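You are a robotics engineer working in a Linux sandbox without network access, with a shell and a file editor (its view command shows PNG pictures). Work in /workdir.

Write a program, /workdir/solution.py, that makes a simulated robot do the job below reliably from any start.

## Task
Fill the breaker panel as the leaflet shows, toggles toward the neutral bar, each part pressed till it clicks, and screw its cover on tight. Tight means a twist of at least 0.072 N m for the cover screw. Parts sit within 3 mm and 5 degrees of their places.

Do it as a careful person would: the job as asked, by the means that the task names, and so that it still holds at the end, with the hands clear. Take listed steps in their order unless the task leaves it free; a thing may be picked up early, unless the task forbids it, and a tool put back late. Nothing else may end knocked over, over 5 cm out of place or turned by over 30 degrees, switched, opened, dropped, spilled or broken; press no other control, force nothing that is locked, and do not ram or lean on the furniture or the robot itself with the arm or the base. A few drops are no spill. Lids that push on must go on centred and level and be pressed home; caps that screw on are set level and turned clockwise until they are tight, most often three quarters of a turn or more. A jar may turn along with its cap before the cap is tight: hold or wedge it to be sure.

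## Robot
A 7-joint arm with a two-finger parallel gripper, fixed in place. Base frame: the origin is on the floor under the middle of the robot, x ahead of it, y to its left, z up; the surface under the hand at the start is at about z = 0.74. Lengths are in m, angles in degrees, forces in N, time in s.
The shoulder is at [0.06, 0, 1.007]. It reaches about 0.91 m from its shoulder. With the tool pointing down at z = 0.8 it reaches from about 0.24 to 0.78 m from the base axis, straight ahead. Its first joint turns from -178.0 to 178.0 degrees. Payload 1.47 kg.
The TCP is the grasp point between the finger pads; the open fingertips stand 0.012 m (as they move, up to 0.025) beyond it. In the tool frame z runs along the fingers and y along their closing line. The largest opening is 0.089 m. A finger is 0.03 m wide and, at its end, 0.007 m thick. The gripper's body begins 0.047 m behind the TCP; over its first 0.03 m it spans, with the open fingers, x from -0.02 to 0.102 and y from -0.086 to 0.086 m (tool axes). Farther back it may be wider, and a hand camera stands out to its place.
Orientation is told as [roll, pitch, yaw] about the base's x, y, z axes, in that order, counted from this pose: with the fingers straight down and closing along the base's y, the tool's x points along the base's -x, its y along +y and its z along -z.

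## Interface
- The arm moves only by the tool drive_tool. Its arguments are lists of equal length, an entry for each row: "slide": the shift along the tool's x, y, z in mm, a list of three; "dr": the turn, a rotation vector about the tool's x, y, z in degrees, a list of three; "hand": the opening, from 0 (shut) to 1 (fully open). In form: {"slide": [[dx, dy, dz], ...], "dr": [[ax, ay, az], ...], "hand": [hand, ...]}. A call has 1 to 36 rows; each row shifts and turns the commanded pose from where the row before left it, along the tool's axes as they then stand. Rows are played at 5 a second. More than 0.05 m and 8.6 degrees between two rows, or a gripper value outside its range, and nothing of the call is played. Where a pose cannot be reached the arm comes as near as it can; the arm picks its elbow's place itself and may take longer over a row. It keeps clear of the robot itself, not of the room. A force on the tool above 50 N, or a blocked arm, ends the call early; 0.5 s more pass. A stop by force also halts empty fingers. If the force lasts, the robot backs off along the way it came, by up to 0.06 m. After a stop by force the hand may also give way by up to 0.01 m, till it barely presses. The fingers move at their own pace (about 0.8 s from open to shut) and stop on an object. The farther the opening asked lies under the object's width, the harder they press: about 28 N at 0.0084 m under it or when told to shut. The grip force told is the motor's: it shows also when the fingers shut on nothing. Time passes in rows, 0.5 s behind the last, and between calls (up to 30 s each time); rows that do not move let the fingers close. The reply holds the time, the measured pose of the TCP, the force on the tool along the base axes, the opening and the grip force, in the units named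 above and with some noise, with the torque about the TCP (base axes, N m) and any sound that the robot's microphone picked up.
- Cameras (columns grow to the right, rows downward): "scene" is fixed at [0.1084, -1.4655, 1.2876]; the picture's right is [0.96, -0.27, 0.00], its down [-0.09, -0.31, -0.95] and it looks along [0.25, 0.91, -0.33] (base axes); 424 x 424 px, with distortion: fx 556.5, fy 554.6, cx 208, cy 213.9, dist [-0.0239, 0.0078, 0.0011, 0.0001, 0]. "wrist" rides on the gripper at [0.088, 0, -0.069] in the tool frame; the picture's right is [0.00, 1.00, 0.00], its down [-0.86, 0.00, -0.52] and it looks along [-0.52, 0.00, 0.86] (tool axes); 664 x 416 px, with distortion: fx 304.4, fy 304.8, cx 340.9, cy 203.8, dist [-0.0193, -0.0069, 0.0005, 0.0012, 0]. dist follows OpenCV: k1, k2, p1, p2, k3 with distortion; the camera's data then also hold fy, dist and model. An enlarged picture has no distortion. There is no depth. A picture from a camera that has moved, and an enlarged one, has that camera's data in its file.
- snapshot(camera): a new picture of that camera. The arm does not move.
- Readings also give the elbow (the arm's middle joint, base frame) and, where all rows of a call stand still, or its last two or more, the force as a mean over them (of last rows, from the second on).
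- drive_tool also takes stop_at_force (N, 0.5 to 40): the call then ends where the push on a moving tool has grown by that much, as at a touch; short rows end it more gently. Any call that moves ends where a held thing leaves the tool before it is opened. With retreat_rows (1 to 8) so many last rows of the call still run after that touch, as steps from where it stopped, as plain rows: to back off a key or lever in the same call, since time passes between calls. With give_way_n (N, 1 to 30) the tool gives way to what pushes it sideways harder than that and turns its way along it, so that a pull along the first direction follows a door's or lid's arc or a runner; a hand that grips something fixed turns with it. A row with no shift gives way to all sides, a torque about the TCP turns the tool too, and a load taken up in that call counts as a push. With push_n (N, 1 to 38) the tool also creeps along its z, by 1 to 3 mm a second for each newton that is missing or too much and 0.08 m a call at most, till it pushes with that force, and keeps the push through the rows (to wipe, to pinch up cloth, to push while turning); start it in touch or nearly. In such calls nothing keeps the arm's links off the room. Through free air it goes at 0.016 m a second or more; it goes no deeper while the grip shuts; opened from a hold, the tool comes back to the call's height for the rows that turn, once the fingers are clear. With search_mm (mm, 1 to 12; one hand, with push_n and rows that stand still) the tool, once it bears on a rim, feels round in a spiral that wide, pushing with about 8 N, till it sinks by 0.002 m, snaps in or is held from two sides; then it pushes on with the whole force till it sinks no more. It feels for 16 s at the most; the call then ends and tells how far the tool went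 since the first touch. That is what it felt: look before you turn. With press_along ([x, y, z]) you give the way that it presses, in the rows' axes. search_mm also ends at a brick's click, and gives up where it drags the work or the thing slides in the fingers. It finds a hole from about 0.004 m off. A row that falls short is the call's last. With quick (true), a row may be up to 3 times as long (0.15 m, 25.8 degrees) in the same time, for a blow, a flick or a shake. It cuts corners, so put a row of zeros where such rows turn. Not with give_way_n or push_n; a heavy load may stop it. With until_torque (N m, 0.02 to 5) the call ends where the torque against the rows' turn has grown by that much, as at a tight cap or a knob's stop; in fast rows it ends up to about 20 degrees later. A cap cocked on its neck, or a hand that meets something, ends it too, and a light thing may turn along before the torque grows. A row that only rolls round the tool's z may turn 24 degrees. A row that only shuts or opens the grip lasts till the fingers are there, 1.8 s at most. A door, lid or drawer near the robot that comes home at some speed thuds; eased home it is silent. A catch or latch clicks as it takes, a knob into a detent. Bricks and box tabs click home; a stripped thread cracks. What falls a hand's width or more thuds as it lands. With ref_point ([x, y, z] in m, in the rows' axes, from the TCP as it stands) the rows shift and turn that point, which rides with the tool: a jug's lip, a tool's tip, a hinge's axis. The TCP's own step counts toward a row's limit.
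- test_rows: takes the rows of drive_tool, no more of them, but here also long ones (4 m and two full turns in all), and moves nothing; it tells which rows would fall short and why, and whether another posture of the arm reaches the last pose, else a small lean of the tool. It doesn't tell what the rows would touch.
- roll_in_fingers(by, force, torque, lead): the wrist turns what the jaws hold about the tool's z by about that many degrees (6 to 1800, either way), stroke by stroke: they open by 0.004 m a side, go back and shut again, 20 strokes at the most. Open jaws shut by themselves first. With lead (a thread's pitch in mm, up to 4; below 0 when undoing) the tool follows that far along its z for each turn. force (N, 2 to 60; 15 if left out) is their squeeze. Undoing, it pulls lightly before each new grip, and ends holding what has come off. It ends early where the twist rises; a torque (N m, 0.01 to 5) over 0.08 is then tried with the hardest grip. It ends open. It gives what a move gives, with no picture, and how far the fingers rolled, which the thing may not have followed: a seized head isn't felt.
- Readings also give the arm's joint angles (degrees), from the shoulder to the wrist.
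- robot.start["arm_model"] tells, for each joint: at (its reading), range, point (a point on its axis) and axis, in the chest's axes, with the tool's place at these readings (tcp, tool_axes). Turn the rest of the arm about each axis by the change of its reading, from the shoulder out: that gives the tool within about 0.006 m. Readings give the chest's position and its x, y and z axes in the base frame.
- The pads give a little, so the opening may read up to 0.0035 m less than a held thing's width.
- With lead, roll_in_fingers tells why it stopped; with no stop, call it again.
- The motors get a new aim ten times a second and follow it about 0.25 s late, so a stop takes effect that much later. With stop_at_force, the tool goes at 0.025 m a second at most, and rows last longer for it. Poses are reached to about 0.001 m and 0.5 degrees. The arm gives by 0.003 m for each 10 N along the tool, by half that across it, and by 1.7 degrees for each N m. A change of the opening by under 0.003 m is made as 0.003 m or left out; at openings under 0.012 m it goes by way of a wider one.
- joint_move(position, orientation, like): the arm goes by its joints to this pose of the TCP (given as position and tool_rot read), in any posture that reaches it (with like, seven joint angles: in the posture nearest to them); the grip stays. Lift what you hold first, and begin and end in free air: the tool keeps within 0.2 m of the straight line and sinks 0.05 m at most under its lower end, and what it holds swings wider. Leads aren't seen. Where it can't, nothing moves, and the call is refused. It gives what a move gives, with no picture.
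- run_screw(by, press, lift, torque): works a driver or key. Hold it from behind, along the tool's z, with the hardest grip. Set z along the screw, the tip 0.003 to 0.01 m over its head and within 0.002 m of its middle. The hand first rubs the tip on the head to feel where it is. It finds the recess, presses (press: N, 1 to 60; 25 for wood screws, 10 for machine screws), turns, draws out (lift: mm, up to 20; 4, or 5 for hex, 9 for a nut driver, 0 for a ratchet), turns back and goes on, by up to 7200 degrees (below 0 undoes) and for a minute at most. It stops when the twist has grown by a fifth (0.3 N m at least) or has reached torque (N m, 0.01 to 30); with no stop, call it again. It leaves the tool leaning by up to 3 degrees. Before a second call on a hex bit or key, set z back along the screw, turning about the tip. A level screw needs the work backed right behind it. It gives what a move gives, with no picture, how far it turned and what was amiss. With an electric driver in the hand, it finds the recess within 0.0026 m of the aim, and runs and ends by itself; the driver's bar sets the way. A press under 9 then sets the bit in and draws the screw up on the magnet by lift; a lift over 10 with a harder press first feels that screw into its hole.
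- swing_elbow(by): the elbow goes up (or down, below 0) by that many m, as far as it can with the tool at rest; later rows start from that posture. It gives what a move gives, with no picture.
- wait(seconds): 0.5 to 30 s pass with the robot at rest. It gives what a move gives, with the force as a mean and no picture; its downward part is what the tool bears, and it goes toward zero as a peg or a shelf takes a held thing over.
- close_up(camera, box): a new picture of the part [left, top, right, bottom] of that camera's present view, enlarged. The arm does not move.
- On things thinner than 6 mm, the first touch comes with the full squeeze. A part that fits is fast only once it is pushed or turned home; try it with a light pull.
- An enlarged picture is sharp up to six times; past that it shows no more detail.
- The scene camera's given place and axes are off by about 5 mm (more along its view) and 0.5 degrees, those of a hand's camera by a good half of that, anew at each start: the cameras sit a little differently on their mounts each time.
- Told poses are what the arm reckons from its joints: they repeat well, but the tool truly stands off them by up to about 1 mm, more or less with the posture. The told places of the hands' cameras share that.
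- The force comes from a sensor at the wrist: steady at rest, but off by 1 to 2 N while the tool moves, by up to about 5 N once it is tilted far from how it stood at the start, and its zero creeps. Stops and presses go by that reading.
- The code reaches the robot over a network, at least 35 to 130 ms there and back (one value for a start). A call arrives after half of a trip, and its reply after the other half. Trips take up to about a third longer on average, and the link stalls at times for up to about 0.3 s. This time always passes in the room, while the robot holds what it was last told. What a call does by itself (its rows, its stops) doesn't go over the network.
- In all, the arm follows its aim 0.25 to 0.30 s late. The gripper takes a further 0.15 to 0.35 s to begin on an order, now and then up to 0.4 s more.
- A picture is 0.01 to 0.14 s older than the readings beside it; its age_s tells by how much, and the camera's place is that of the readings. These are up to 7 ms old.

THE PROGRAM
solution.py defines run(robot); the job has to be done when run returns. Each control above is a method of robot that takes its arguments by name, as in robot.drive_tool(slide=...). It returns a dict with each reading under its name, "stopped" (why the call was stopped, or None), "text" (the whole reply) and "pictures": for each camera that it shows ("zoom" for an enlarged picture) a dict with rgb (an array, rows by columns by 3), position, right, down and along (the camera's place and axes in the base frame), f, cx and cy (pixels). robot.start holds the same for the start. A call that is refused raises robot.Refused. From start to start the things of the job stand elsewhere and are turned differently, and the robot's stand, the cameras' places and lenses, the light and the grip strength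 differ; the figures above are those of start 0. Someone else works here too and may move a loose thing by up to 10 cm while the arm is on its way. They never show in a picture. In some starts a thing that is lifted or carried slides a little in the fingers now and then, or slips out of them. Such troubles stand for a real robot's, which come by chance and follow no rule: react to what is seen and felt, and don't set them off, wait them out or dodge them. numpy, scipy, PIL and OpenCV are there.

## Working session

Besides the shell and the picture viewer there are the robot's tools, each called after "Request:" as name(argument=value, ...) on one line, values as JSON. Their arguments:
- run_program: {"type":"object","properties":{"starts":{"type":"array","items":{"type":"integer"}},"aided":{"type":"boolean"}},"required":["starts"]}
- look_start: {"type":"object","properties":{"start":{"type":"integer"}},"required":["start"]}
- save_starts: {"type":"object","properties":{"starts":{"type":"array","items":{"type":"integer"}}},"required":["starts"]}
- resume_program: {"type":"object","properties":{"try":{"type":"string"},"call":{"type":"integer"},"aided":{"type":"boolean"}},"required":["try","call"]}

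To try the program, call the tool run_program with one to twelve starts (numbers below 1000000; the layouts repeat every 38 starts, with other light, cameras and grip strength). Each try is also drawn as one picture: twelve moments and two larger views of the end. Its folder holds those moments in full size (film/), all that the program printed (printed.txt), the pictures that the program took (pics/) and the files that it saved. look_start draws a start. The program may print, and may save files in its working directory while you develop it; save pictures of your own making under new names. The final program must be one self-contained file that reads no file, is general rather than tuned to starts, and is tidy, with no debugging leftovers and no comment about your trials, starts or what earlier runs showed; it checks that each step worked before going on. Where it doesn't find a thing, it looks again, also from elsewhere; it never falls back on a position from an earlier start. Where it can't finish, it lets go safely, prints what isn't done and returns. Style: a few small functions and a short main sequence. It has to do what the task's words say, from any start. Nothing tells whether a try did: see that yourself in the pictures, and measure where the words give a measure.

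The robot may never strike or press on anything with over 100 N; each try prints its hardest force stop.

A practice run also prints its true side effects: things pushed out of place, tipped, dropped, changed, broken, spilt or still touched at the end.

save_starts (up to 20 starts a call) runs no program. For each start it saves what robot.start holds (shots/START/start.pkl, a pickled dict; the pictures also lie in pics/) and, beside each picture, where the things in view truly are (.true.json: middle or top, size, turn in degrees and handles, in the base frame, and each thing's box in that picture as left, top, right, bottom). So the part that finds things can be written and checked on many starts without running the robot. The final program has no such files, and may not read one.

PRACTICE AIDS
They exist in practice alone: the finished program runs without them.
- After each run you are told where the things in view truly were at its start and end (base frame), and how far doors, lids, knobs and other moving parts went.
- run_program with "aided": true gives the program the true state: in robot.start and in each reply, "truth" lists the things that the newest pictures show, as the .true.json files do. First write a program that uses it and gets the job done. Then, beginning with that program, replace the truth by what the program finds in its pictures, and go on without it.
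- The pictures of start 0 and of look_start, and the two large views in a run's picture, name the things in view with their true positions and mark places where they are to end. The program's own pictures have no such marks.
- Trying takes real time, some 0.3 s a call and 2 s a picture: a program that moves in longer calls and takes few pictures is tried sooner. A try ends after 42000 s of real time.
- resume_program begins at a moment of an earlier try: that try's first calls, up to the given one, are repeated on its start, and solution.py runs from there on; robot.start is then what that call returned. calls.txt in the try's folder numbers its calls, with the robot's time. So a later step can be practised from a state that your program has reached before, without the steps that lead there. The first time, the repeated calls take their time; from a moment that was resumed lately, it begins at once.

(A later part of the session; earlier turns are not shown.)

```bash
cd /workdir; wc -l src/*.py; cat build.sh; ls runs | tail -20
```

```text
   99 src/a_geom.py
  218 src/b_shapes.py
  461 src/c_vision.py
   92 src/cc_stray.py
  208 src/d_arm.py
  159 src/e_bench.py
  318 src/f_handling.py
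  220 src/g_job.py
 1775 total
#!/bin/sh
# build.sh [extra files]: concatenates src/*.py and the extras into solution.py
cat src/*.py "$@" > solution.py
python3 -m py_compile solution.py
033_start19
033_start3
033_start6
033_start7
034_start38
034_start39
034_start40
034_start41
034_start43
034_start44
034_start45
034_start47
035_start38
036_start45
037_start42
037_start46
037_start48
037_start50
037_start52
037_start54
```

```bash
cd /workdir; cat src/a_geom.py src/b_shapes.py
```

```text
"""Fills a breaker panel as its leaflet shows and screws the cover on.

Lengths are in millimetres, angles in degrees; a pose is a 4x4 matrix in the base frame.
"""
import collections
import contextlib
import functools
import itertools

import cv2
import numpy as np
from scipy import ndimage
from scipy.optimize import least_squares
from scipy.spatial import ConvexHull
from scipy.spatial.transform import Rotation

TABLE = 740.0
UP = np.array([0.0, 0.0, 1.0])


class Trouble(Exception):
    """A step did not work."""


# ---------------------------------------------------------------- geometry

def unit(v):
    return np.asarray(v, float) / np.linalg.norm(v)


def cross(a, b):
    return a[..., [1, 2, 0]] * b[..., [2, 0, 1]] - a[..., [2, 0, 1]] * b[..., [1, 2, 0]]


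def shift(x=0.0, y=0.0, z=0.0):
    T = np.eye(4)
    T[:3, 3] = x, y, z
    return T


def turn(x=0.0, y=0.0, z=0.0):
    """The pose turned by a rotation vector."""
    T = np.eye(4)
    T[:3, :3] = cv2.Rodrigues(np.radians([float(x), float(y), float(z)]))[0]
    return T


def motion(six):
    return shift(*six[:3]) @ turn(*six[3:])


def frame(origin, y, z):
    """The pose at origin with its z axis along z and its y axis nearest to y."""
    T = shift(*origin)
    T[:3, 2] = unit(z)
    T[:3, 0] = unit(np.cross(y, z))
    T[:3, 1] = np.cross(T[:3, 2], T[:3, 0])
    return T


def inv(T):
    return np.linalg.inv(T)


def at(T, points):
    return np.asarray(points, float) @ T[:3, :3].T + T[:3, 3]


def rotvec(T):
    return np.degrees(Rotation.from_matrix(T[:3, :3]).as_rotvec())


def heading(v):
    return np.degrees(np.arctan2(v[1], v[0]))


def gap(A, B):
    """Distance and angle between two poses."""
    return np.linalg.norm(A[:3, 3] - B[:3, 3]), np.linalg.norm(rotvec(inv(A) @ B))


def spun(pose, angle):
    """The pose turned about the upright through its origin."""
    return shift(*pose[:3, 3]) @ turn(z=angle) @ shift(*-pose[:3, 3]) @ pose


def between(A, B, step=40.0, spin=0.0):
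    """Poses on the straight way from A (left out) to B; spin is the part of the turn that is about the upright."""
    rest, way = rotvec(inv(A) @ spun(B, -spin)), B[:3, 3] - A[:3, 3]
    n = max(1, int(np.ceil(max(np.linalg.norm(way) / step, np.hypot(np.linalg.norm(rest), spin) / 7.8))))
    return [spun(shift(*way * k / n) @ A @ turn(*rest * k / n), spin * k / n) for k in range(1, n + 1)]


DOWN = turn(y=180)


def tip_reach(width):
    """How far the fingertips stand beyond the TCP at an opening."""
    return np.sqrt(55.0 ** 2 - (width / 2 - 9.0) ** 2) - 30.0


# ---------------------------------------------------------------- shapes

def pieces(lines, length):
    """Cuts lines into pieces; gives their middles, half lengths as vectors and line numbers."""
    way = lines[:, 1] - lines[:, 0]
    count = np.ceil(np.linalg.norm(way, axis=1) / length).astype(int)
    line = np.repeat(np.arange(len(lines)), count)
    part = (np.concatenate([np.arange(n) for n in count]) + 0.5) / count[line]
    return lines[line, 0] + way[line] * part[:, None], way[line] / count[line, None] / 2, line


class Solid:
    """A convex body with its face planes and its edges."""

    def __init__(self, corners, dark=False):
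        self.corners, self.dark = np.array(corners, float), dark
        hull = ConvexHull(self.corners)
        self.planes = np.unique(hull.equations.round(5), axis=0)
        self.faces, self.outward = self.corners[hull.simplices], hull.equations[:, :3]
        ends, normals = [], []
        for i, neighbours in enumerate(hull.neighbors):
            for k, j in enumerate(neighbours):
                if j > i and hull.equations[i, :3] @ hull.equations[j, :3] < 0.9999:
                    ends.append(self.corners[np.delete(hull.simplices[i], k)])
                    normals.append(hull.equations[[i, j], :3])
        self.ends, self.normals = np.array(ends), np.array(normals)
        self.points = np.vstack([self.corners, pieces(self.ends, 6)[0]])


class Shape:
    """Solids, and the lines to look for if these are not the solids' own edges."""

    def __init__(self, solids, lines=None):
        self.solids, self.lines = solids, None if lines is None else np.array(lines, float)
        self.corners = np.vstack([s.corners for s in solids])
        self.middle = (self.corners.min(0) + self.corners.max(0)) / 2
        self.radius = np.linalg.norm(self.corners - self.middle, axis=1).max()
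        self.planes = np.vstack([s.planes for s in solids])
        self.firsts = np.cumsum([0] + [len(s.planes) for s in solids[:-1]])
        self.ends = np.vstack([s.ends for s in solids])
        self.normals = np.vstack([s.normals for s in solids])
        self.points = np.vstack([s.points for s in solids])

    def distance(self, points):
        """How far each point lies outside, at least."""
        heights = points @ self.planes[:, :3].T + self.planes[:, 3]
        return np.maximum.reduceat(heights, self.firsts, axis=1).min(1)

    def screen(self, points, eye):
        """At what share of its way to the eye each point gets past this shape; 0 if that is not in the way."""
        height = points @ self.planes[:, :3].T + self.planes[:, 3] + 0.25
        rise = (eye - points) @ self.planes[:, :3].T + 1e-9
        enter = np.maximum.reduceat(np.where(rise < 0, -height / rise, 0), self.firsts, axis=1)
        leave = np.minimum.reduceat(np.where(rise > 0, -height / rise, 1), self.firsts, axis=1)
        return np.where(np.maximum(enter, 0) < np.minimum(leave, 1), leave, 0).max(1)

    def skin(self):
        """Places spread evenly over the surface, from the middle; their normals, and which of them are dark."""
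        rng = np.random.default_rng(0)
        faces = np.vstack([s.faces for s in self.solids])
        normals = np.vstack([s.outward for s in self.solids])
        dark = np.concatenate([[s.dark] * len(s.faces) for s in self.solids])
        areas = np.linalg.norm(np.cross(faces[:, 1] - faces[:, 0], faces[:, 2] - faces[:, 0]), axis=1).cumsum()
        face = np.searchsorted(areas, np.linspace(0, areas[-1], 400))
        places = np.einsum("pc,pck->pk", rng.dirichlet([1, 1, 1], len(face)), faces[face])
        bare = self.distance(places + normals[face]) > 0.2
        return places[bare] - self.middle, normals[face][bare], dark[face][bare].astype(int)

    def outline(self, eye):
        """The lines that show from the eye: creases and contours."""
        if self.lines is not None:
            return self.lines
        facing = np.einsum("efk,ek->ef", self.normals, eye - self.ends[:, 0]) > 0
        crease = (self.normals[:, 0] * self.normals[:, 1]).sum(1) < 0.9
        return self.ends[(facing[:, 0] != facing[:, 1]) | (facing[:, 0] & crease)]


def cuboid(x, y, z, dark=False):
    """Each extent is a pair of limits, or one number for as much to either side."""
    return Solid(list(itertools.product(*[(-e, e) if np.isscalar(e) else e for e in (x, y, z)])), dark)


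def ring(radius, z, x=0.0, y=0.0, n=16):
    angles = np.arange(n) * 2 * np.pi / n
    return np.c_[x + radius * np.cos(angles), y + radius * np.sin(angles), np.full(n, z)]


def lathe(*profile, n=16):
    return Solid(np.vstack([ring(radius, z, n=n) for radius, z in profile]))


def loop(corners):
    return list(zip(corners, np.roll(corners, 1, axis=0)))


def rectangle(x, y, z):
    return np.array([[x[0], y[0], z], [x[1], y[0], z], [x[1], y[1], z], [x[0], y[1], z]], float)


# The panel's frame lies on the table under the middle socket: x away from the neutral bar, y along the row.
LEAFLET_ORDER = ("blue", "red", "green", "white", "red", "blue", "red")
SLOTS = 25.4 * np.arange(3, -4, -1)
FLOOR, SOCKET, RIM, LID, POST, TROUGH = 4.0, 6.5, 52.0, 55.0, 109.0, -78.0
CONTACTS = [rectangle((-15, 15), (y - 6, y + 6), SOCKET) for y in SLOTS]
PANEL = Shape(
    [cuboid((-120, -117), 125, (0, RIM)), cuboid((67, 70), 125, (0, RIM)),
     cuboid((-120, 70), (122, 125), (0, RIM)), cuboid((-120, 70), (-125, -122), (0, RIM)),
     cuboid(11, (98, 122), (0, RIM)), cuboid(11, (-122, -98), (0, RIM)),
     cuboid((-120, 70), 125, (0, FLOOR)), cuboid(34, 90, (0, SOCKET - 0.1)),
     cuboid((30.5, 33.5), 90, (0, 11.5)), cuboid((-33.5, -30.5), 90, (0, 11.5)),
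     *[cuboid(33, (y - 2, y + 2), (0, 11.5)) for y in 25.4 * np.arange(-3.5, 4)],
     cuboid((TROUGH - 9.5, TROUGH + 9.5), 53.5, (0, 22.5)),
     cuboid((-36, -14), (125, 146), (0, 12)), cuboid((-36, -14), (-146, -125), (0, 12))],
    [line for corners in CONTACTS + [rectangle((-11, 11), (y - 11, y + 11), RIM) for y in (POST, -POST)]
     for line in loop(corners)])

# The cover's frame is the panel's when it is on, lifted to the rim.
LABELS = [rectangle((27.5, 44), (y - 10.7, y + 10.7), 3.1) for y in SLOTS]
HANDLE = -37.0
COVER = Shape(
    [cuboid((-120, -20), 125, (0, 3)), cuboid((20, 70), 125, (0, 3)),
     cuboid(20, (89.7, 125), (0, 3)), cuboid(20, (-125, -89.7), (0, 3)),
     cuboid((HANDLE - 6, HANDLE + 6), 24, (3, 21), dark=True)],
    [line for corners in LABELS + [rectangle((-119.7, 70), (-124.8, 124.8), 3),
                                   rectangle((-20, 20), (-89.7, 89.7), 3)]
     for line in loop(corners)])

# A breaker stands on its frame's origin as in the panel, its toggle toward -x.
BLANK = Shape([cuboid(29.5, 9.3, (0, 6.3), dark=True), cuboid(35.6, 11.9, (6.3, 30), dark=True),
               cuboid(35.6, 11.9, (30, 44.9)),
               Solid(np.vstack([rectangle((-x, x), (-y, y), z)
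                                for x, y, z in ((19, 12.25, 44.9), (19, 12.25, 59.5), (17.5, 10.75, 61))]))])
BREAKER = Shape(BLANK.solids + [Solid([[x + lean, y, z] for x in (-8.3, -2.3) for y in (-5.6, 5.6)
                                       for lean, z in ((0, 61), (-4.1, 70.8))], dark=True)])
ROW = Shape([Solid(at(shift(0, y, SOCKET), solid.corners)) for colour, y in zip(LEAFLET_ORDER, SLOTS)
             for solid in (BLANK if colour == "white" else BREAKER).solids[1:]])
BAR = Shape([cuboid(6, 50, 8)] + [Solid(np.vstack([ring(2.7, z, y=y, n=8) for z in (8, 11)]))
                                  for y in 12.0 * np.arange(-3.5, 4)])
# A screw's frame lies in the middle of its head, the shank along -z.
SCREW = Shape([lathe((4.5, -2), (4.5, 0.8), (3.5, 2)), lathe((1.6, -16), (2.4, -15.2), (2.4, -2))])
LEAFLET = Shape([Solid([[x, y, z] for y in (-210, 210) for x, z in ((0, 0), (153, 265), (158, 265), (193, 0))])],
                loop(np.array([[0, -210, 1], [0, 210, 1], [153, 210, 265], [153, -210, 265]])))

Kind = collections.namedtuple("Kind", "shape colour rests")
UPRIGHT, ON_SIDE, LYING = [np.eye(4)], [turn(x=90), turn(x=-90)], turn(y=80)
KINDS = {"leaflet": Kind(LEAFLET, "white", UPRIGHT), "cover": Kind(COVER, "white", UPRIGHT),
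         **{colour: Kind(BREAKER, colour, UPRIGHT + ON_SIDE) for colour in ("red", "blue", "green")},
         "white": Kind(BLANK, "white", UPRIGHT + ON_SIDE),
         "bar": Kind(BAR, "white", [turn(y=roll) for roll in (0, 90, -90, 180)]),
         "screw": Kind(SCREW, "white", [LYING])}
WRIST = Shape([lathe((30, -55), (55, -25), (55, 25), (30, 55), n=6)])


@functools.lru_cache(maxsize=None)
def hand_shape(opening):
    """The gripper with its camera and the last link, in the tool frame."""
    half, tip = opening / 2, tip_reach(opening)
    solids = [Solid([[x * s, y, z] for s in (1, -1) for y in (53, -53) for x, z in ((24, -43), (38, -150))]),
              cuboid((-58, -30), 20, (-122, -78)), lathe((45, -150), (45, -295), n=8),
              Solid([[x, y, z] for y in (14, -14) for x, z in ((74, -78), (95, -58), (108, -85), (35, -128))])]
    for s in (1, -1):
        link = ((half, tip - 50), (half + 17, tip - 38), (56 + 0.74 * half, -32 - 0.66 * half), (50, -92))
        solids += [cuboid(16, sorted((s * half, s * (half + 7))), (tip - 10, tip)),
                   cuboid(16, sorted((s * half, s * (half + 14))), (tip - 50, tip - 10)),
                   Solid([[x, s * y, z] for x in (8, -8) for y, z in link])]
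    return Shape(solids)


class Thing:
    """A shape at a pose; it is stray if it does not lie flat on the table."""

    def __init__(self, kind, shape, pose, stray=False):
        self.kind, self.shape, self.pose, self.stray = kind, shape, pose, stray

    @property
    def middle(self):
        return at(self.pose, self.shape.middle)

    @property
    def lowest(self):
        return at(self.pose, self.shape.corners)[:, 2].min()

    def moved(self, by):
        return Thing(self.kind, self.shape, by @ self.pose)

    def nudged(self, six, axes=np.eye(4)):
        """The thing shifted along the axes and turned about them at its middle."""
        pivot = shift(*self.middle - axes[:3, 3]) @ axes
        return self.moved(pivot @ motion(six) @ inv(pivot))

    def turned(self, angle):
        return self.nudged((0, 0, 0, 0, 0, angle))


def resting(kind, rest, place):
    """A thing that lies turned by rest, its middle over the place."""
    shape = KINDS[kind].shape
    lowest = np.r_[at(rest, shape.middle)[:2], at(rest, shape.corners)[:, 2].min()]
    return Thing(kind, shape, shift(*place - lowest) @ rest)


def hand_at(pose, opening):
    return Thing("hand", hand_shape(round(opening)), pose)


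def clearance(mover, obstacles, enough=30.0, table=True):
    """The least gap between a thing and the table or the obstacles, if it is less than enough."""
    points = at(mover.pose, mover.shape.points)
    least = min(enough, points[:, 2].min() - TABLE) if table else enough
    for other in obstacles:
        near = np.linalg.norm(points - other.middle, axis=1) < other.shape.radius + enough
        if near.any():
            least = min(least, other.shape.distance(at(inv(other.pose), points[near])).min(),
                        mover.shape.distance(at(inv(mover.pose) @ other.pose, other.shape.corners)).min())
    return least
```

```bash
cd /workdir; cat src/c_vision.py
```

```text
# ---------------------------------------------------------------- pictures

def ramp(values, none, full):
    return np.clip((values - none) / (full - none), 0, 1)


def blurred(image, spread):
    return cv2.GaussianBlur(image, (0, 0), spread)


def without_lines(image, length):
    """What stands out over the rows and columns of an image that run on for that length."""
    opened = [cv2.morphologyEx(image, cv2.MORPH_OPEN, np.ones(size, np.uint8)) for size in ((1, length), (length, 1))]
    return image - np.maximum(*opened)


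def told_pose(picture):
    return frame(np.multiply(picture["position"], 1000), picture["down"], picture["along"])


class View:
    """A picture of the wrist camera; fix corrects the camera's told place."""

    def __init__(self, picture, fix, hand):
        self.told, self.fix, self.hand = told_pose(picture), fix, hand
        self.f, self.centre = picture["f"], np.array([picture["cx"], picture["cy"]])
        self.rgb = np.ascontiguousarray(picture["rgb"], np.float32)
        self.smooth = blurred(self.rgb, 0.9)
        self.light = blurred((self.rgb / 255) ** 2, 0.9)
        self.size = np.array(self.rgb.shape[1::-1])

    @property
    def pose(self):
        return self.told @ self.fix

    @property
    def eye(self):
        return self.pose[:3, 3]

    def pixels(self, points):
        p = at(inv(self.pose), points)
        return p[..., :2] / np.maximum(p[..., 2:], 1) * self.f + self.centre

    def ground(self, pixels, z):
        """Where the rays through the pixels meet the level z."""
        flat = (np.asarray(pixels, float) - self.centre) / self.f
        rays = np.concatenate([flat, np.ones_like(flat[..., :1])], -1) @ self.pose[:3, :3].T
        return self.eye + rays * (z - self.eye[2]) / np.minimum(rays[..., 2:], -1e-3)

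    def scale(self, points):
        """Pixels to a millimetre there."""
        return self.f / at(inv(self.pose), points)[..., 2]

    def cover(self, things, margin=0, above=0):
        """Mask of the pixels that the things take up, without their parts that end under a level."""
        mask = np.zeros(self.rgb.shape[:2], np.uint8)
        for thing in things:
            for solid in thing.shape.solids:
                points = at(thing.pose, solid.points)
                points = points[at(inv(self.pose), points)[:, 2] > 12]
                if len(points) and points[:, 2].max() > above:
                    hull = cv2.convexHull(self.pixels(points).round().astype(np.int32))
                    cv2.fillConvexPoly(mask, hull, 1)
                    if margin:
                        width = 2 * margin * self.scale(points.mean(0))
                        cv2.polylines(mask, [hull], True, 1, int(np.clip(width, 1, 200)))
        return mask > 0

    def free(self):
        """Mask of the pixels that the fingers leave free."""
        return ~self.cover([self.hand], 1.5)

    def tones(self):
        """For each colour a picture of how surely a pixel has it, judged against the table's wood."""
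        red, green, blue = np.log(self.smooth + 12).transpose(2, 0, 1)
        wood = (np.abs(red - green - 0.2) < 0.12) & (np.abs(green - blue - 0.35) < 0.16)
        wood_red, wood_yellow = (np.median(c[wood]) if wood.mean() > 0.1 else usual
                                 for c, usual in ((red - green, 0.18), (green - blue, 0.3)))
        redder, yellower = red - green - wood_red, green - blue - wood_yellow
        light = green - np.percentile(green[self.free], 85)
        tones = {"red": ramp(redder, 0.15, 0.3) * ramp(yellower - 0.4 * redder, -0.05, -0.15),
                 "blue": ramp(yellower, -0.45, -0.6),
                 "green": ramp(redder, -0.35, -0.5) * ramp(yellower, -0.3, -0.15)}
        plain = np.clip(1 - sum(tones.values()), 0, 1)
        grey = ramp(yellower, -0.1, -0.17) * plain
        tones["dark"] = np.maximum(grey * ramp(light, -0.4, -0.6), plain * ramp(light, -1.1, -1.4))
        tones["white"] = grey * ramp(light, -0.7, -0.45)
        tones["wood"] = np.clip(1 - sum(tones.values()), 0, 1)
        return {name: tone * self.free for name, tone in tones.items()}

    def sample(self, image, pixels):
        grid = np.asarray(pixels, np.float32)
        flat = grid.reshape(len(grid), -1, 2)
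        values = cv2.remap(np.asarray(image, np.float32), flat, None, cv2.INTER_LINEAR)
        return values.reshape(grid.shape[:-1] + np.shape(image)[2:])

    def sees(self, points, things=()):
        if not len(points):
            return np.zeros(0, bool)
        seen = self.sample(self.free, self.pixels(points)) > 0.99
        for thing in things:
            back = inv(thing.pose)
            seen &= thing.shape.screen(at(back, points).reshape(-1, 3), at(back, self.eye)).reshape(seen.shape) == 0
        return seen


def edge_pieces(view, thing, others):
    """The visible pieces of a thing's outline, in its own frame."""
    lines = thing.shape.outline(at(inv(thing.pose), view.eye))
    middles, halves, _ = pieces(lines, 7)
    seen = view.sees(at(thing.pose, middles), [thing, *others])
    return middles[seen], halves[seen]


def edges_near(view, middles, halves, span):
    """The edge within span of each piece: its pixel, the direction across it, and its strength up to 1."""
    pixels = view.pixels(middles)
    along = view.pixels(middles + halves) - pixels
    across = along[:, ::-1] * [1, -1] / (np.linalg.norm(along, axis=1, keepdims=True) + 1e-9)
    scale = view.scale(middles.mean(0))
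    stride = max(0.5, scale / 8)
    count = int(np.ceil(span * scale / stride))
    offsets = np.arange(-count - 3, count + 4) * stride
    grid = (pixels[:, None, None] + along[:, None, None] * np.linspace(-0.8, 0.8, 7)[:, None]
            + across[:, None, None] * offsets[:, None, None])
    colours = view.sample(view.light, grid).mean(2)
    step = np.linalg.norm(colours[:, 4:] - colours[:, :-4], axis=2)
    low, peak, high = step[:, :-2], step[:, 1:-1], step[:, 2:]
    contrast = (peak >= np.maximum(low, high)) * peak / (colours[:, 3:-3].mean(2) + 0.02)
    places = offsets[3:-3] + stride * np.clip((high - low) / (4 * peak - 2 * low - 2 * high + 1e-9), -0.5, 0.5)
    best = np.arange(len(pixels)), (np.sqrt(contrast) * np.exp(-0.5 * (places / offsets[-2]) ** 2)).argmax(1)
    return pixels + across * places[best][:, None], across, ramp(contrast[best], 0, 0.45)


def edge_quality(views, thing, others=(), span=0.8):
    """The share of a thing's visible outline that the pictures bear out."""
    shares = []
    for view in views:
        middles, halves = edge_pieces(view, thing, others)
        if len(middles) >= 6:
            shares += list(edges_near(view, at(thing.pose, middles), halves @ thing.pose[:3, :3].T, span)[2])
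    return np.mean(shares) if shares else 0.0


def fit(thing, views, slack, others=(), spans=(4, 2, 1), axes=np.eye(4)):
    """Moves a thing till its outline lies on the pictures' edges, and tells how well it does.

    slack tells how far it may shift along and turn about the axes.
    """
    slack, first = np.array(slack, float), thing.moved(np.eye(4))
    loose, x = np.nonzero(slack)[0], np.zeros(6)

    def apply(values):
        x[loose] = values
        thing.pose = first.nudged(x, axes).pose

    def misfit(values):
        apply(values)
        parts = [((view.pixels(at(thing.pose, middles)) - found) * across).sum(1) * weight
                 for view, middles, found, across, weight in matches]
        return np.concatenate(parts + [values / slack[loose]])

    for span in spans:
        matches = []
        for view in views:
            middles, halves = edge_pieces(view, thing, others)
            if len(middles) >= 6:
                found, across, strength = edges_near(view, at(thing.pose, middles), halves @ thing.pose[:3, :3].T, span)
                matches.append((view, middles, found, across, strength / view.scale(thing.middle) / (0.3 * span)))
        apply(least_squares(misfit, x[loose], loss="cauchy", x_scale=slack[loose], max_nfev=15).x)
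    return edge_quality(views, thing, others)


def refit(thing, views, slack, others=(), axes=np.eye(4)):
    """Like fit, from several first guesses; the farther it moves the thing, the better that has to fit."""
    best, most = thing, -1.0
    for steps in itertools.product(*[(0, -1, 1) if extent > 2 else (0,) for extent in slack]):
        guess = thing.nudged(np.multiply(steps, slack), axes)
        fit(guess, views, slack, others, (2, 1, 0.6), axes)
        score = edge_quality(views, guess, others, 0.5) - 0.006 * np.hypot(*gap(guess.pose, thing.pose))
        if score > most:
            best, most = guess, score
    thing.pose = best.pose
    return edge_quality(views, thing, others)


ON_TABLE = (10, 10, 0, 0, 0, 10)


def likeness_at(view, thing, maps, zoom, reach):
    """Slides a drawing of the thing over the maps; gives the best likeness and the shift in pixels."""
    eye = at(inv(thing.pose), view.eye)
    pad = int(np.clip(1.5 * thing.shape.radius * view.scale(thing.middle) * zoom, 8, 80)) + 4
    corner = (view.pixels(thing.middle) * zoom).round().astype(int) - pad
    drawing = np.zeros((2 * pad + 1, 2 * pad + 1, 2), np.float32)
    for solid in sorted(thing.shape.solids, key=lambda s: -np.linalg.norm(s.corners.mean(0) - eye)):
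        outline = (view.pixels(at(thing.pose, solid.corners)) * zoom - corner) * 16
        cv2.fillConvexPoly(drawing, cv2.convexHull(outline.astype(np.int32)), (not solid.dark, solid.dark), shift=4)
    halo = cv2.dilate(drawing.max(2), np.ones((7, 7)))[..., None]
    side = 2 * (pad + reach) + 1
    window = cv2.warpAffine(maps, np.c_[np.eye(2), reach - corner], (side, side))
    scores = (cv2.matchTemplate(window, drawing, cv2.TM_CCORR)
              - cv2.matchTemplate(np.maximum(window, 0), halo - drawing, cv2.TM_CCORR) * 0.6)
    _, best, _, where = cv2.minMaxLoc(scores / (drawing.sum() + 1))
    return best, (np.array(where) - reach) / zoom


def match(view, guess, mask, reach, headings):
    """Turns a guess by each of the headings and slides it; gives the thing that fits best, and its likeness."""
    zoom = min(1.0, 28 / guess.shape.radius / view.scale(guess.middle))
    maps = (1.4 * np.dstack([view.tones[KINDS[guess.kind].colour], view.tones["dark"]]) - 0.4) * mask[..., None]
    maps = cv2.warpAffine(blurred(maps, 0.4 / zoom), np.eye(2, 3) * zoom,
                          (view.size * zoom).astype(int))
    guesses = [guess.turned(angle) for angle in headings]
    for keep, step in ((4, 4), (2, 2), (1, 0)):
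        found = []
        for thing in guesses:
            likeness, offset = likeness_at(view, thing, maps, zoom, int(reach * view.scale(guess.middle) * zoom) + 2)
            middle = view.ground(view.pixels(thing.middle) + offset, thing.middle[2])
            found.append((thing.moved(shift(*middle - thing.middle)), likeness))
        found, reach = sorted(found, key=lambda pair: -pair[1])[:keep], reach / 3
        guesses = [thing.turned(side * step) for thing, _ in found for side in (-1, 0, 1)]
    return found[0]


def blobs(view, mask, least):
    """Patches of the mask of at least so many square millimetres: their areas and places on the table."""
    _, _, stats, middles = cv2.connectedComponentsWithStats(mask.astype(np.uint8))
    for area, middle in zip(stats[1:, cv2.CC_STAT_AREA], middles[1:]):
        place = view.ground(middle, TABLE + 12)
        if area >= least * view.scale(place) ** 2:
            yield area / view.scale(place) ** 2, place - 12 * UP


def spot(views, kind, others, table, near=None, least=1.6):
    """The best thing of a kind that the views show on the table among the others, or None."""
    shape, colour, rests = KINDS[kind]
    masks = [view.free & view.cover([table]) & ~view.cover(others, 2) for view in views]
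    seeds = [(area, place, view, mask) for view, mask in zip(views, masks)
             for area, place in blobs(view, (view.tones[colour] > 0.5) & mask, shape.radius ** 2 / 10)]
    seeds.sort(key=lambda seed: -seed[0] if near is None else np.linalg.norm(seed[1] - near) - seed[0] / 30)
    best, most = None, least
    for _, place, view, mask in seeds[:6]:
        for rest in rests:
            thing, likeness = match(view, resting(kind, rest, place), mask, 0.7 * shape.radius, range(0, 360, 12))
            if likeness > 0.2:
                quality = fit(thing, views, ON_TABLE, others, spans=(5, 3, 1.5))
                if likeness + 2 * quality > most:
                    best, most = thing, likeness + 2 * quality
        if most > 2.2:
            break
    return best


def ripple(view, bar):
    """How plainly the view shows the row of studs where the bar has it."""
    ys = np.arange(-48, 48, 0.5)
    points = at(bar.pose, [[[x, y, z] for y in ys] for x in (-2, 0, 2) for z in (9, 10.5)])
    greys = view.sample(np.log(view.smooth + 30), view.pixels(points))
    waves = [np.abs(np.exp(2j * np.pi * ys / pitch) @ greys) / len(ys) for pitch in (12, 6)]
    return np.linalg.norm(waves, axis=(0, 2)).mean()


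def rolled_by_studs(view, bar, others):
    """Of the ways that a bar can lie along its line, the one that the view bears out."""
    line = frame([0, 0, 0], bar.pose[:3, 1], UP)
    options = [resting("bar", line @ rest, [*bar.middle[:2], TABLE]) for rest in KINDS["bar"].rests]
    for option in options:
        fit(option, [view], (4, 4, 0, 0, 0, 2), others)
    return options[np.argmax([ripple(view, option) for option in options[:3]] + [0.06])]


def leaflet_in(view, panel):
    """The leaflet that stands behind the panel."""
    guess = Thing("leaflet", LEAFLET, panel.pose @ shift(180, 20))
    leaflet, _ = match(view, guess, view.free & ~view.cover([panel]), 90, range(-12, 13, 4))
    return leaflet if fit(leaflet, [view], ON_TABLE, [panel], spans=(12, 6, 3, 1.5)) > 0.6 else None


def table_in(views, panel):
    """The part of the table top that was seen, as the room over it."""
    chart = Chart(panel.pose, (-450, 400), (-750, 750), 4.0)
    wood = chart.draw(views, lambda view: view.tones["wood"])[0] > 0.5
    corners = chart.points[ndimage.binary_opening(wood, np.ones((16, 16)))]
    corners = corners[ConvexHull(corners[:, :2]).vertices]
    return Thing("table", Shape([Solid(np.vstack([corners, corners + 30 * UP]))]), np.eye(4))


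def inset(table, points):
    """How far each point lies inside the table's edge."""
    sides = table.shape.planes[np.abs(table.shape.planes[:, 2]) < 0.5]
    return -(points @ sides[:, :3].T + sides[:, 3]).max(1)


def clutter_in(views, panel, known, table):
    """Whatever else lies on the table, as rows of blocks that are about as high as they are wide."""
    def busy(view):
        grey = np.log(view.smooth[..., 1] + 40)
        return (np.abs(grey - blurred(grey, 2)) > 0.028) & ~view.cover(known, 8)

    chart = Chart(shift(z=8) @ panel.pose, (-450, 400), (-750, 750), 1.5)
    mask = chart.draw(views, busy)[0] > 0.5
    mask[mask] = inset(table, chart.points[mask]) > 10
    patches, count = ndimage.label(ndimage.binary_closing(mask, np.ones((7, 7))))
    for number in range(1, count + 1):
        points = chart.points[patches == number]
        along = np.linalg.svd(points - points.mean(0), full_matrices=False)[2][0]
        pose = frame([*points.mean(0)[:2], TABLE], along, UP)
        x, y, _ = at(inv(pose), points).T
        if np.ptp(y) > 40 and np.ptp(x) > 14:
            slices = [np.abs(y - middle) < 11 for middle in np.arange(y.min() + 10, y.max() + 10, 20)]
            yield Thing("clutter", Shape([cuboid((x[s].min() - 1, x[s].max() + 1), (y[s].min() - 1, y[s].max() + 1),
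                                                 (0, np.clip(np.ptp(x[s]), 18, 32))) for s in slices]), pose)


def specks(chart, views, others, margin, above=0):
    """How much each cell of a chart stands out from the lines and areas around it."""
    total, count = np.zeros(chart.points.shape[:2]), np.zeros(chart.points.shape[:2])
    lines = [np.ones(size, np.uint8) for size in ((1, int(10 / chart.cell) * 2 + 1), (int(10 / chart.cell) * 2 + 1, 1))]
    for view in views:
        pixels = view.pixels(chart.points)
        image = view.sample(np.log(view.smooth[..., 2] + 30), pixels)
        opened = np.maximum(*[cv2.morphologyEx(image, cv2.MORPH_OPEN, line) for line in lines])
        closed = np.minimum(*[cv2.morphologyEx(image, cv2.MORPH_CLOSE, line) for line in lines])
        seen = view.sample(view.free & ~view.cover(others, margin, above), pixels) > 0.99
        total, count = total + seen * (closed - opened), count + seen
    return total / np.maximum(count, 1)


def screws_in(views, panel, known, table):
    """The specks on the table that may be screws, the plainest first."""
    chart = Chart(shift(z=4) @ panel.pose, (-300, 300), (-750, 750), 1.5)
    scores = blurred(specks(chart, views, known, 8), 2)
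    peaks = (scores == ndimage.maximum_filter(scores, 11)) & (scores > 0.12)
    places = chart.points[peaks][np.argsort(-scores[peaks])] - 4 * UP
    return [resting("screw", LYING, place)
            for place in places[inset(table, places) > 5][:5]]


def screws_on(views, earlier, panel, level, known):
    """The specks over a level of the panel that may be screws: what glints, or what differs from earlier views."""
    chart, total, count = Chart(panel.pose @ shift(z=level + 4), (-118, 69), (-123, 124), 1.0), 0, 0
    for view, old in zip(views, earlier):
        image, was = (v and v.sample(np.log(v.smooth[..., 2] + 60), v.pixels(chart.points)) for v in (view, old))
        seen = view.sees(chart.points, known) & (not old or old.sees(chart.points))
        total += seen * np.minimum(blurred(without_lines(np.abs(image - was) if old else image, 11), 1.5), 0.25)
        count += seen
    scores = blurred(total / np.maximum(count, 3), 1.5)
    peaks = (scores == ndimage.maximum_filter(scores, 25)) & (scores > 0.08)
    places = chart.points[peaks][np.argsort(-scores[peaks])[:3]] - 4 * UP
    return [Thing("screw", SCREW, resting("screw", LYING, place).pose, stray=True) for place in places]


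def screw_near(views, guess, panel, known):
    """The screw that lies near a guess, found by its rough look and then by its outline; or None."""
    patches = [(rectangle((-14, 14), (-9, 9), 0), (0, 0, 0)), (rectangle((4.5, 9), (-4.8, 4.8), 0), (1, 1, 1)),
               (rectangle((-9, 5), (-2.8, 2.8), 0), (1, 1, 1))]
    best, most = None, 0.5
    for rise in (0, 5, 10, 15) if guess.stray else (0,):
        chart, roughness = Chart(frame(guess.middle + rise * UP, panel.pose[:3, 1], UP), (-27, 27), (-27, 27), 0.33), 0
        for view in views:
            image = view.sample(np.log(view.rgb[..., 2] + 40), view.pixels(chart.points))
            rough = blurred(np.abs(blurred(image, 0.7) - blurred(image, 3)), 1.5)
            roughness += np.sqrt(without_lines(rough, 61)) * (view.sees(chart.points, known) if guess.stray else 1)
        pose, likeness = chart.match(np.dstack([roughness] * 3), patches, range(0, 360, 10))
        if likeness > 0.6 - 0.2 * guess.stray:
            axes = frame([0, 0, 0], pose[:3, 1], UP)
            screw = resting("screw", axes @ LYING, [*pose[:2, 3], guess.lowest + rise])
            quality = refit(screw, views, (1, 1, 2, 0, 18, 6) if guess.stray else (1, 1, 0, 0, 0, 6), known, axes)
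            if quality > most:
                sunk = max(0.0, -clearance(screw, known))
                best, most = Thing("screw", SCREW, shift(z=sunk) @ screw.pose, guess.stray), quality
        if most > 0.85:
            break
    return best


class Chart:
    """A level grid of cells for views from above; rows run along its frame's y, columns along x."""

    def __init__(self, pose, x, y, cell):
        self.pose, self.cell = pose @ shift(x[0], y[0]), cell
        xs, ys = np.meshgrid(np.arange(0, x[1] - x[0], cell), np.arange(0, y[1] - y[0], cell))
        self.points = at(self.pose, np.dstack([xs, ys, 0 * xs]))

    def cells(self, points):
        return at(inv(self.pose), points)[..., :2] / self.cell

    def draw(self, views, image_of):
        """Takes each cell from the view that looks most steeply onto it; also tells which were seen."""
        chart, nearest = None, np.full(self.points.shape[:2], np.inf)
        for view in views:
            pixels = view.pixels(self.points)
            values = view.sample(image_of(view), pixels)
            off = np.linalg.norm((self.points - view.eye)[..., :2], axis=2)
            take = (view.sample(view.free, pixels) > 0.99) & (off < nearest)
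            chart = np.zeros_like(values) if chart is None else chart
            chart[take], nearest[take] = values[take], off[take]
        return chart, np.isfinite(nearest)

    def match(self, image, patches, headings):
        """The pose and likeness where a drawing of coloured patches, the first the largest, fits best."""
        middle, best = patches[0][0].mean(0) * [1, 1, 0], (None, -1.0)
        half = np.ceil(np.ptp(patches[0][0], axis=0)[:2] / 2 / self.cell).astype(int)
        drawing = np.zeros((2 * half[1] + 1, 2 * half[0] + 1, 3), np.float32)
        drawing[:] = patches[0][1]
        for corners, colour in patches[1:]:
            outline = ((corners - middle)[:, :2] / self.cell + half) * 16
            cv2.fillConvexPoly(drawing, outline.round().astype(np.int32), colour, shift=4)
        side = int(np.hypot(*image.shape[:2]))
        for angle in headings:
            warp = cv2.getRotationMatrix2D((image.shape[1] / 2, image.shape[0] / 2), float(angle), 1)
            warp[:, 2] += (side - np.array(image.shape[1::-1])) / 2
            turned = cv2.warpAffine(image, warp, (side, side))
            _, likeness, _, corner = cv2.minMaxLoc(cv2.matchTemplate(turned, drawing, cv2.TM_CCOEFF_NORMED))
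            if likeness > best[1]:
                x, y = cv2.invertAffineTransform(warp) @ [*(corner + half), 1] * self.cell
                best = self.pose @ shift(x, y) @ turn(z=angle) @ shift(*-middle), likeness
        return best


def panel_in(view, near=None):
    """The panel's pose by its row of copper contacts, or None."""
    if near is None:
        chart, headings = Chart(shift(z=TABLE + SOCKET), (100, 850), (-600, 700), 3.0), range(0, 180, 4)
    else:
        chart, headings = Chart(near @ shift(z=SOCKET), (-70, 70), (-135, 135), 1.0), range(-6, 7, 2)
    image, _ = chart.draw([view], lambda v: v.smooth)
    warmth = np.clip(image[..., :1] - image[..., 2:], 0, None).repeat(3, axis=2)
    patches = [(rectangle((-33, 33), (-92, 92), 0), (0, 0, 0))] + [(c, (1, 1, 1)) for c in CONTACTS]
    pose, likeness = chart.match(warmth, patches, headings)
    if likeness < 0.55:
        return None
    trough, bare = (view.sample(view.smooth, view.pixels(at(pose, [[x, y, 17] for y in range(-40, 41, 10)]))).mean()
                    for x in (TROUGH, -TROUGH))
    return shift(z=-SOCKET) @ pose @ turn(z=180 if near is None and trough > bare else 0)


def calibrate(panel, views):
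    """Fits the panel's pose and the camera's true place to the views; tells the misfit that is left."""
    marks = np.vstack([rectangle((-30, 30), (-85, 85), SOCKET), [[0, POST, RIM], [0, -POST, RIM]]])
    first, sightings = panel.pose, []
    for view in views:
        seen = Thing("panel", PANEL, panel_in(view, first))
        if seen.pose is not None and fit(seen, [view], (5, 5, 8, 1, 1, 2), spans=(3, 2, 1, 0.6)) > 0.85:
            sightings.append((view, view.pixels(at(seen.pose, marks))))
    if len(sightings) < 4:
        return np.inf

    def misfit(x):
        panel.pose = first @ motion([*x[:3], 0, 0, x[3]])
        views[0].fix[:] = motion(x[4:])
        parts = [(view.pixels(at(panel.pose, marks)) - pixels).ravel() / view.scale(panel.middle)
                 for view, pixels in sightings]
        return np.concatenate(parts + [0.6 * x[2:3], 0.6 * x[4:] / [2, 2, 4, 0.3, 0.3, 0.3]])

    return np.sqrt(np.mean(misfit(least_squares(misfit, np.zeros(10)).x) ** 2))
```

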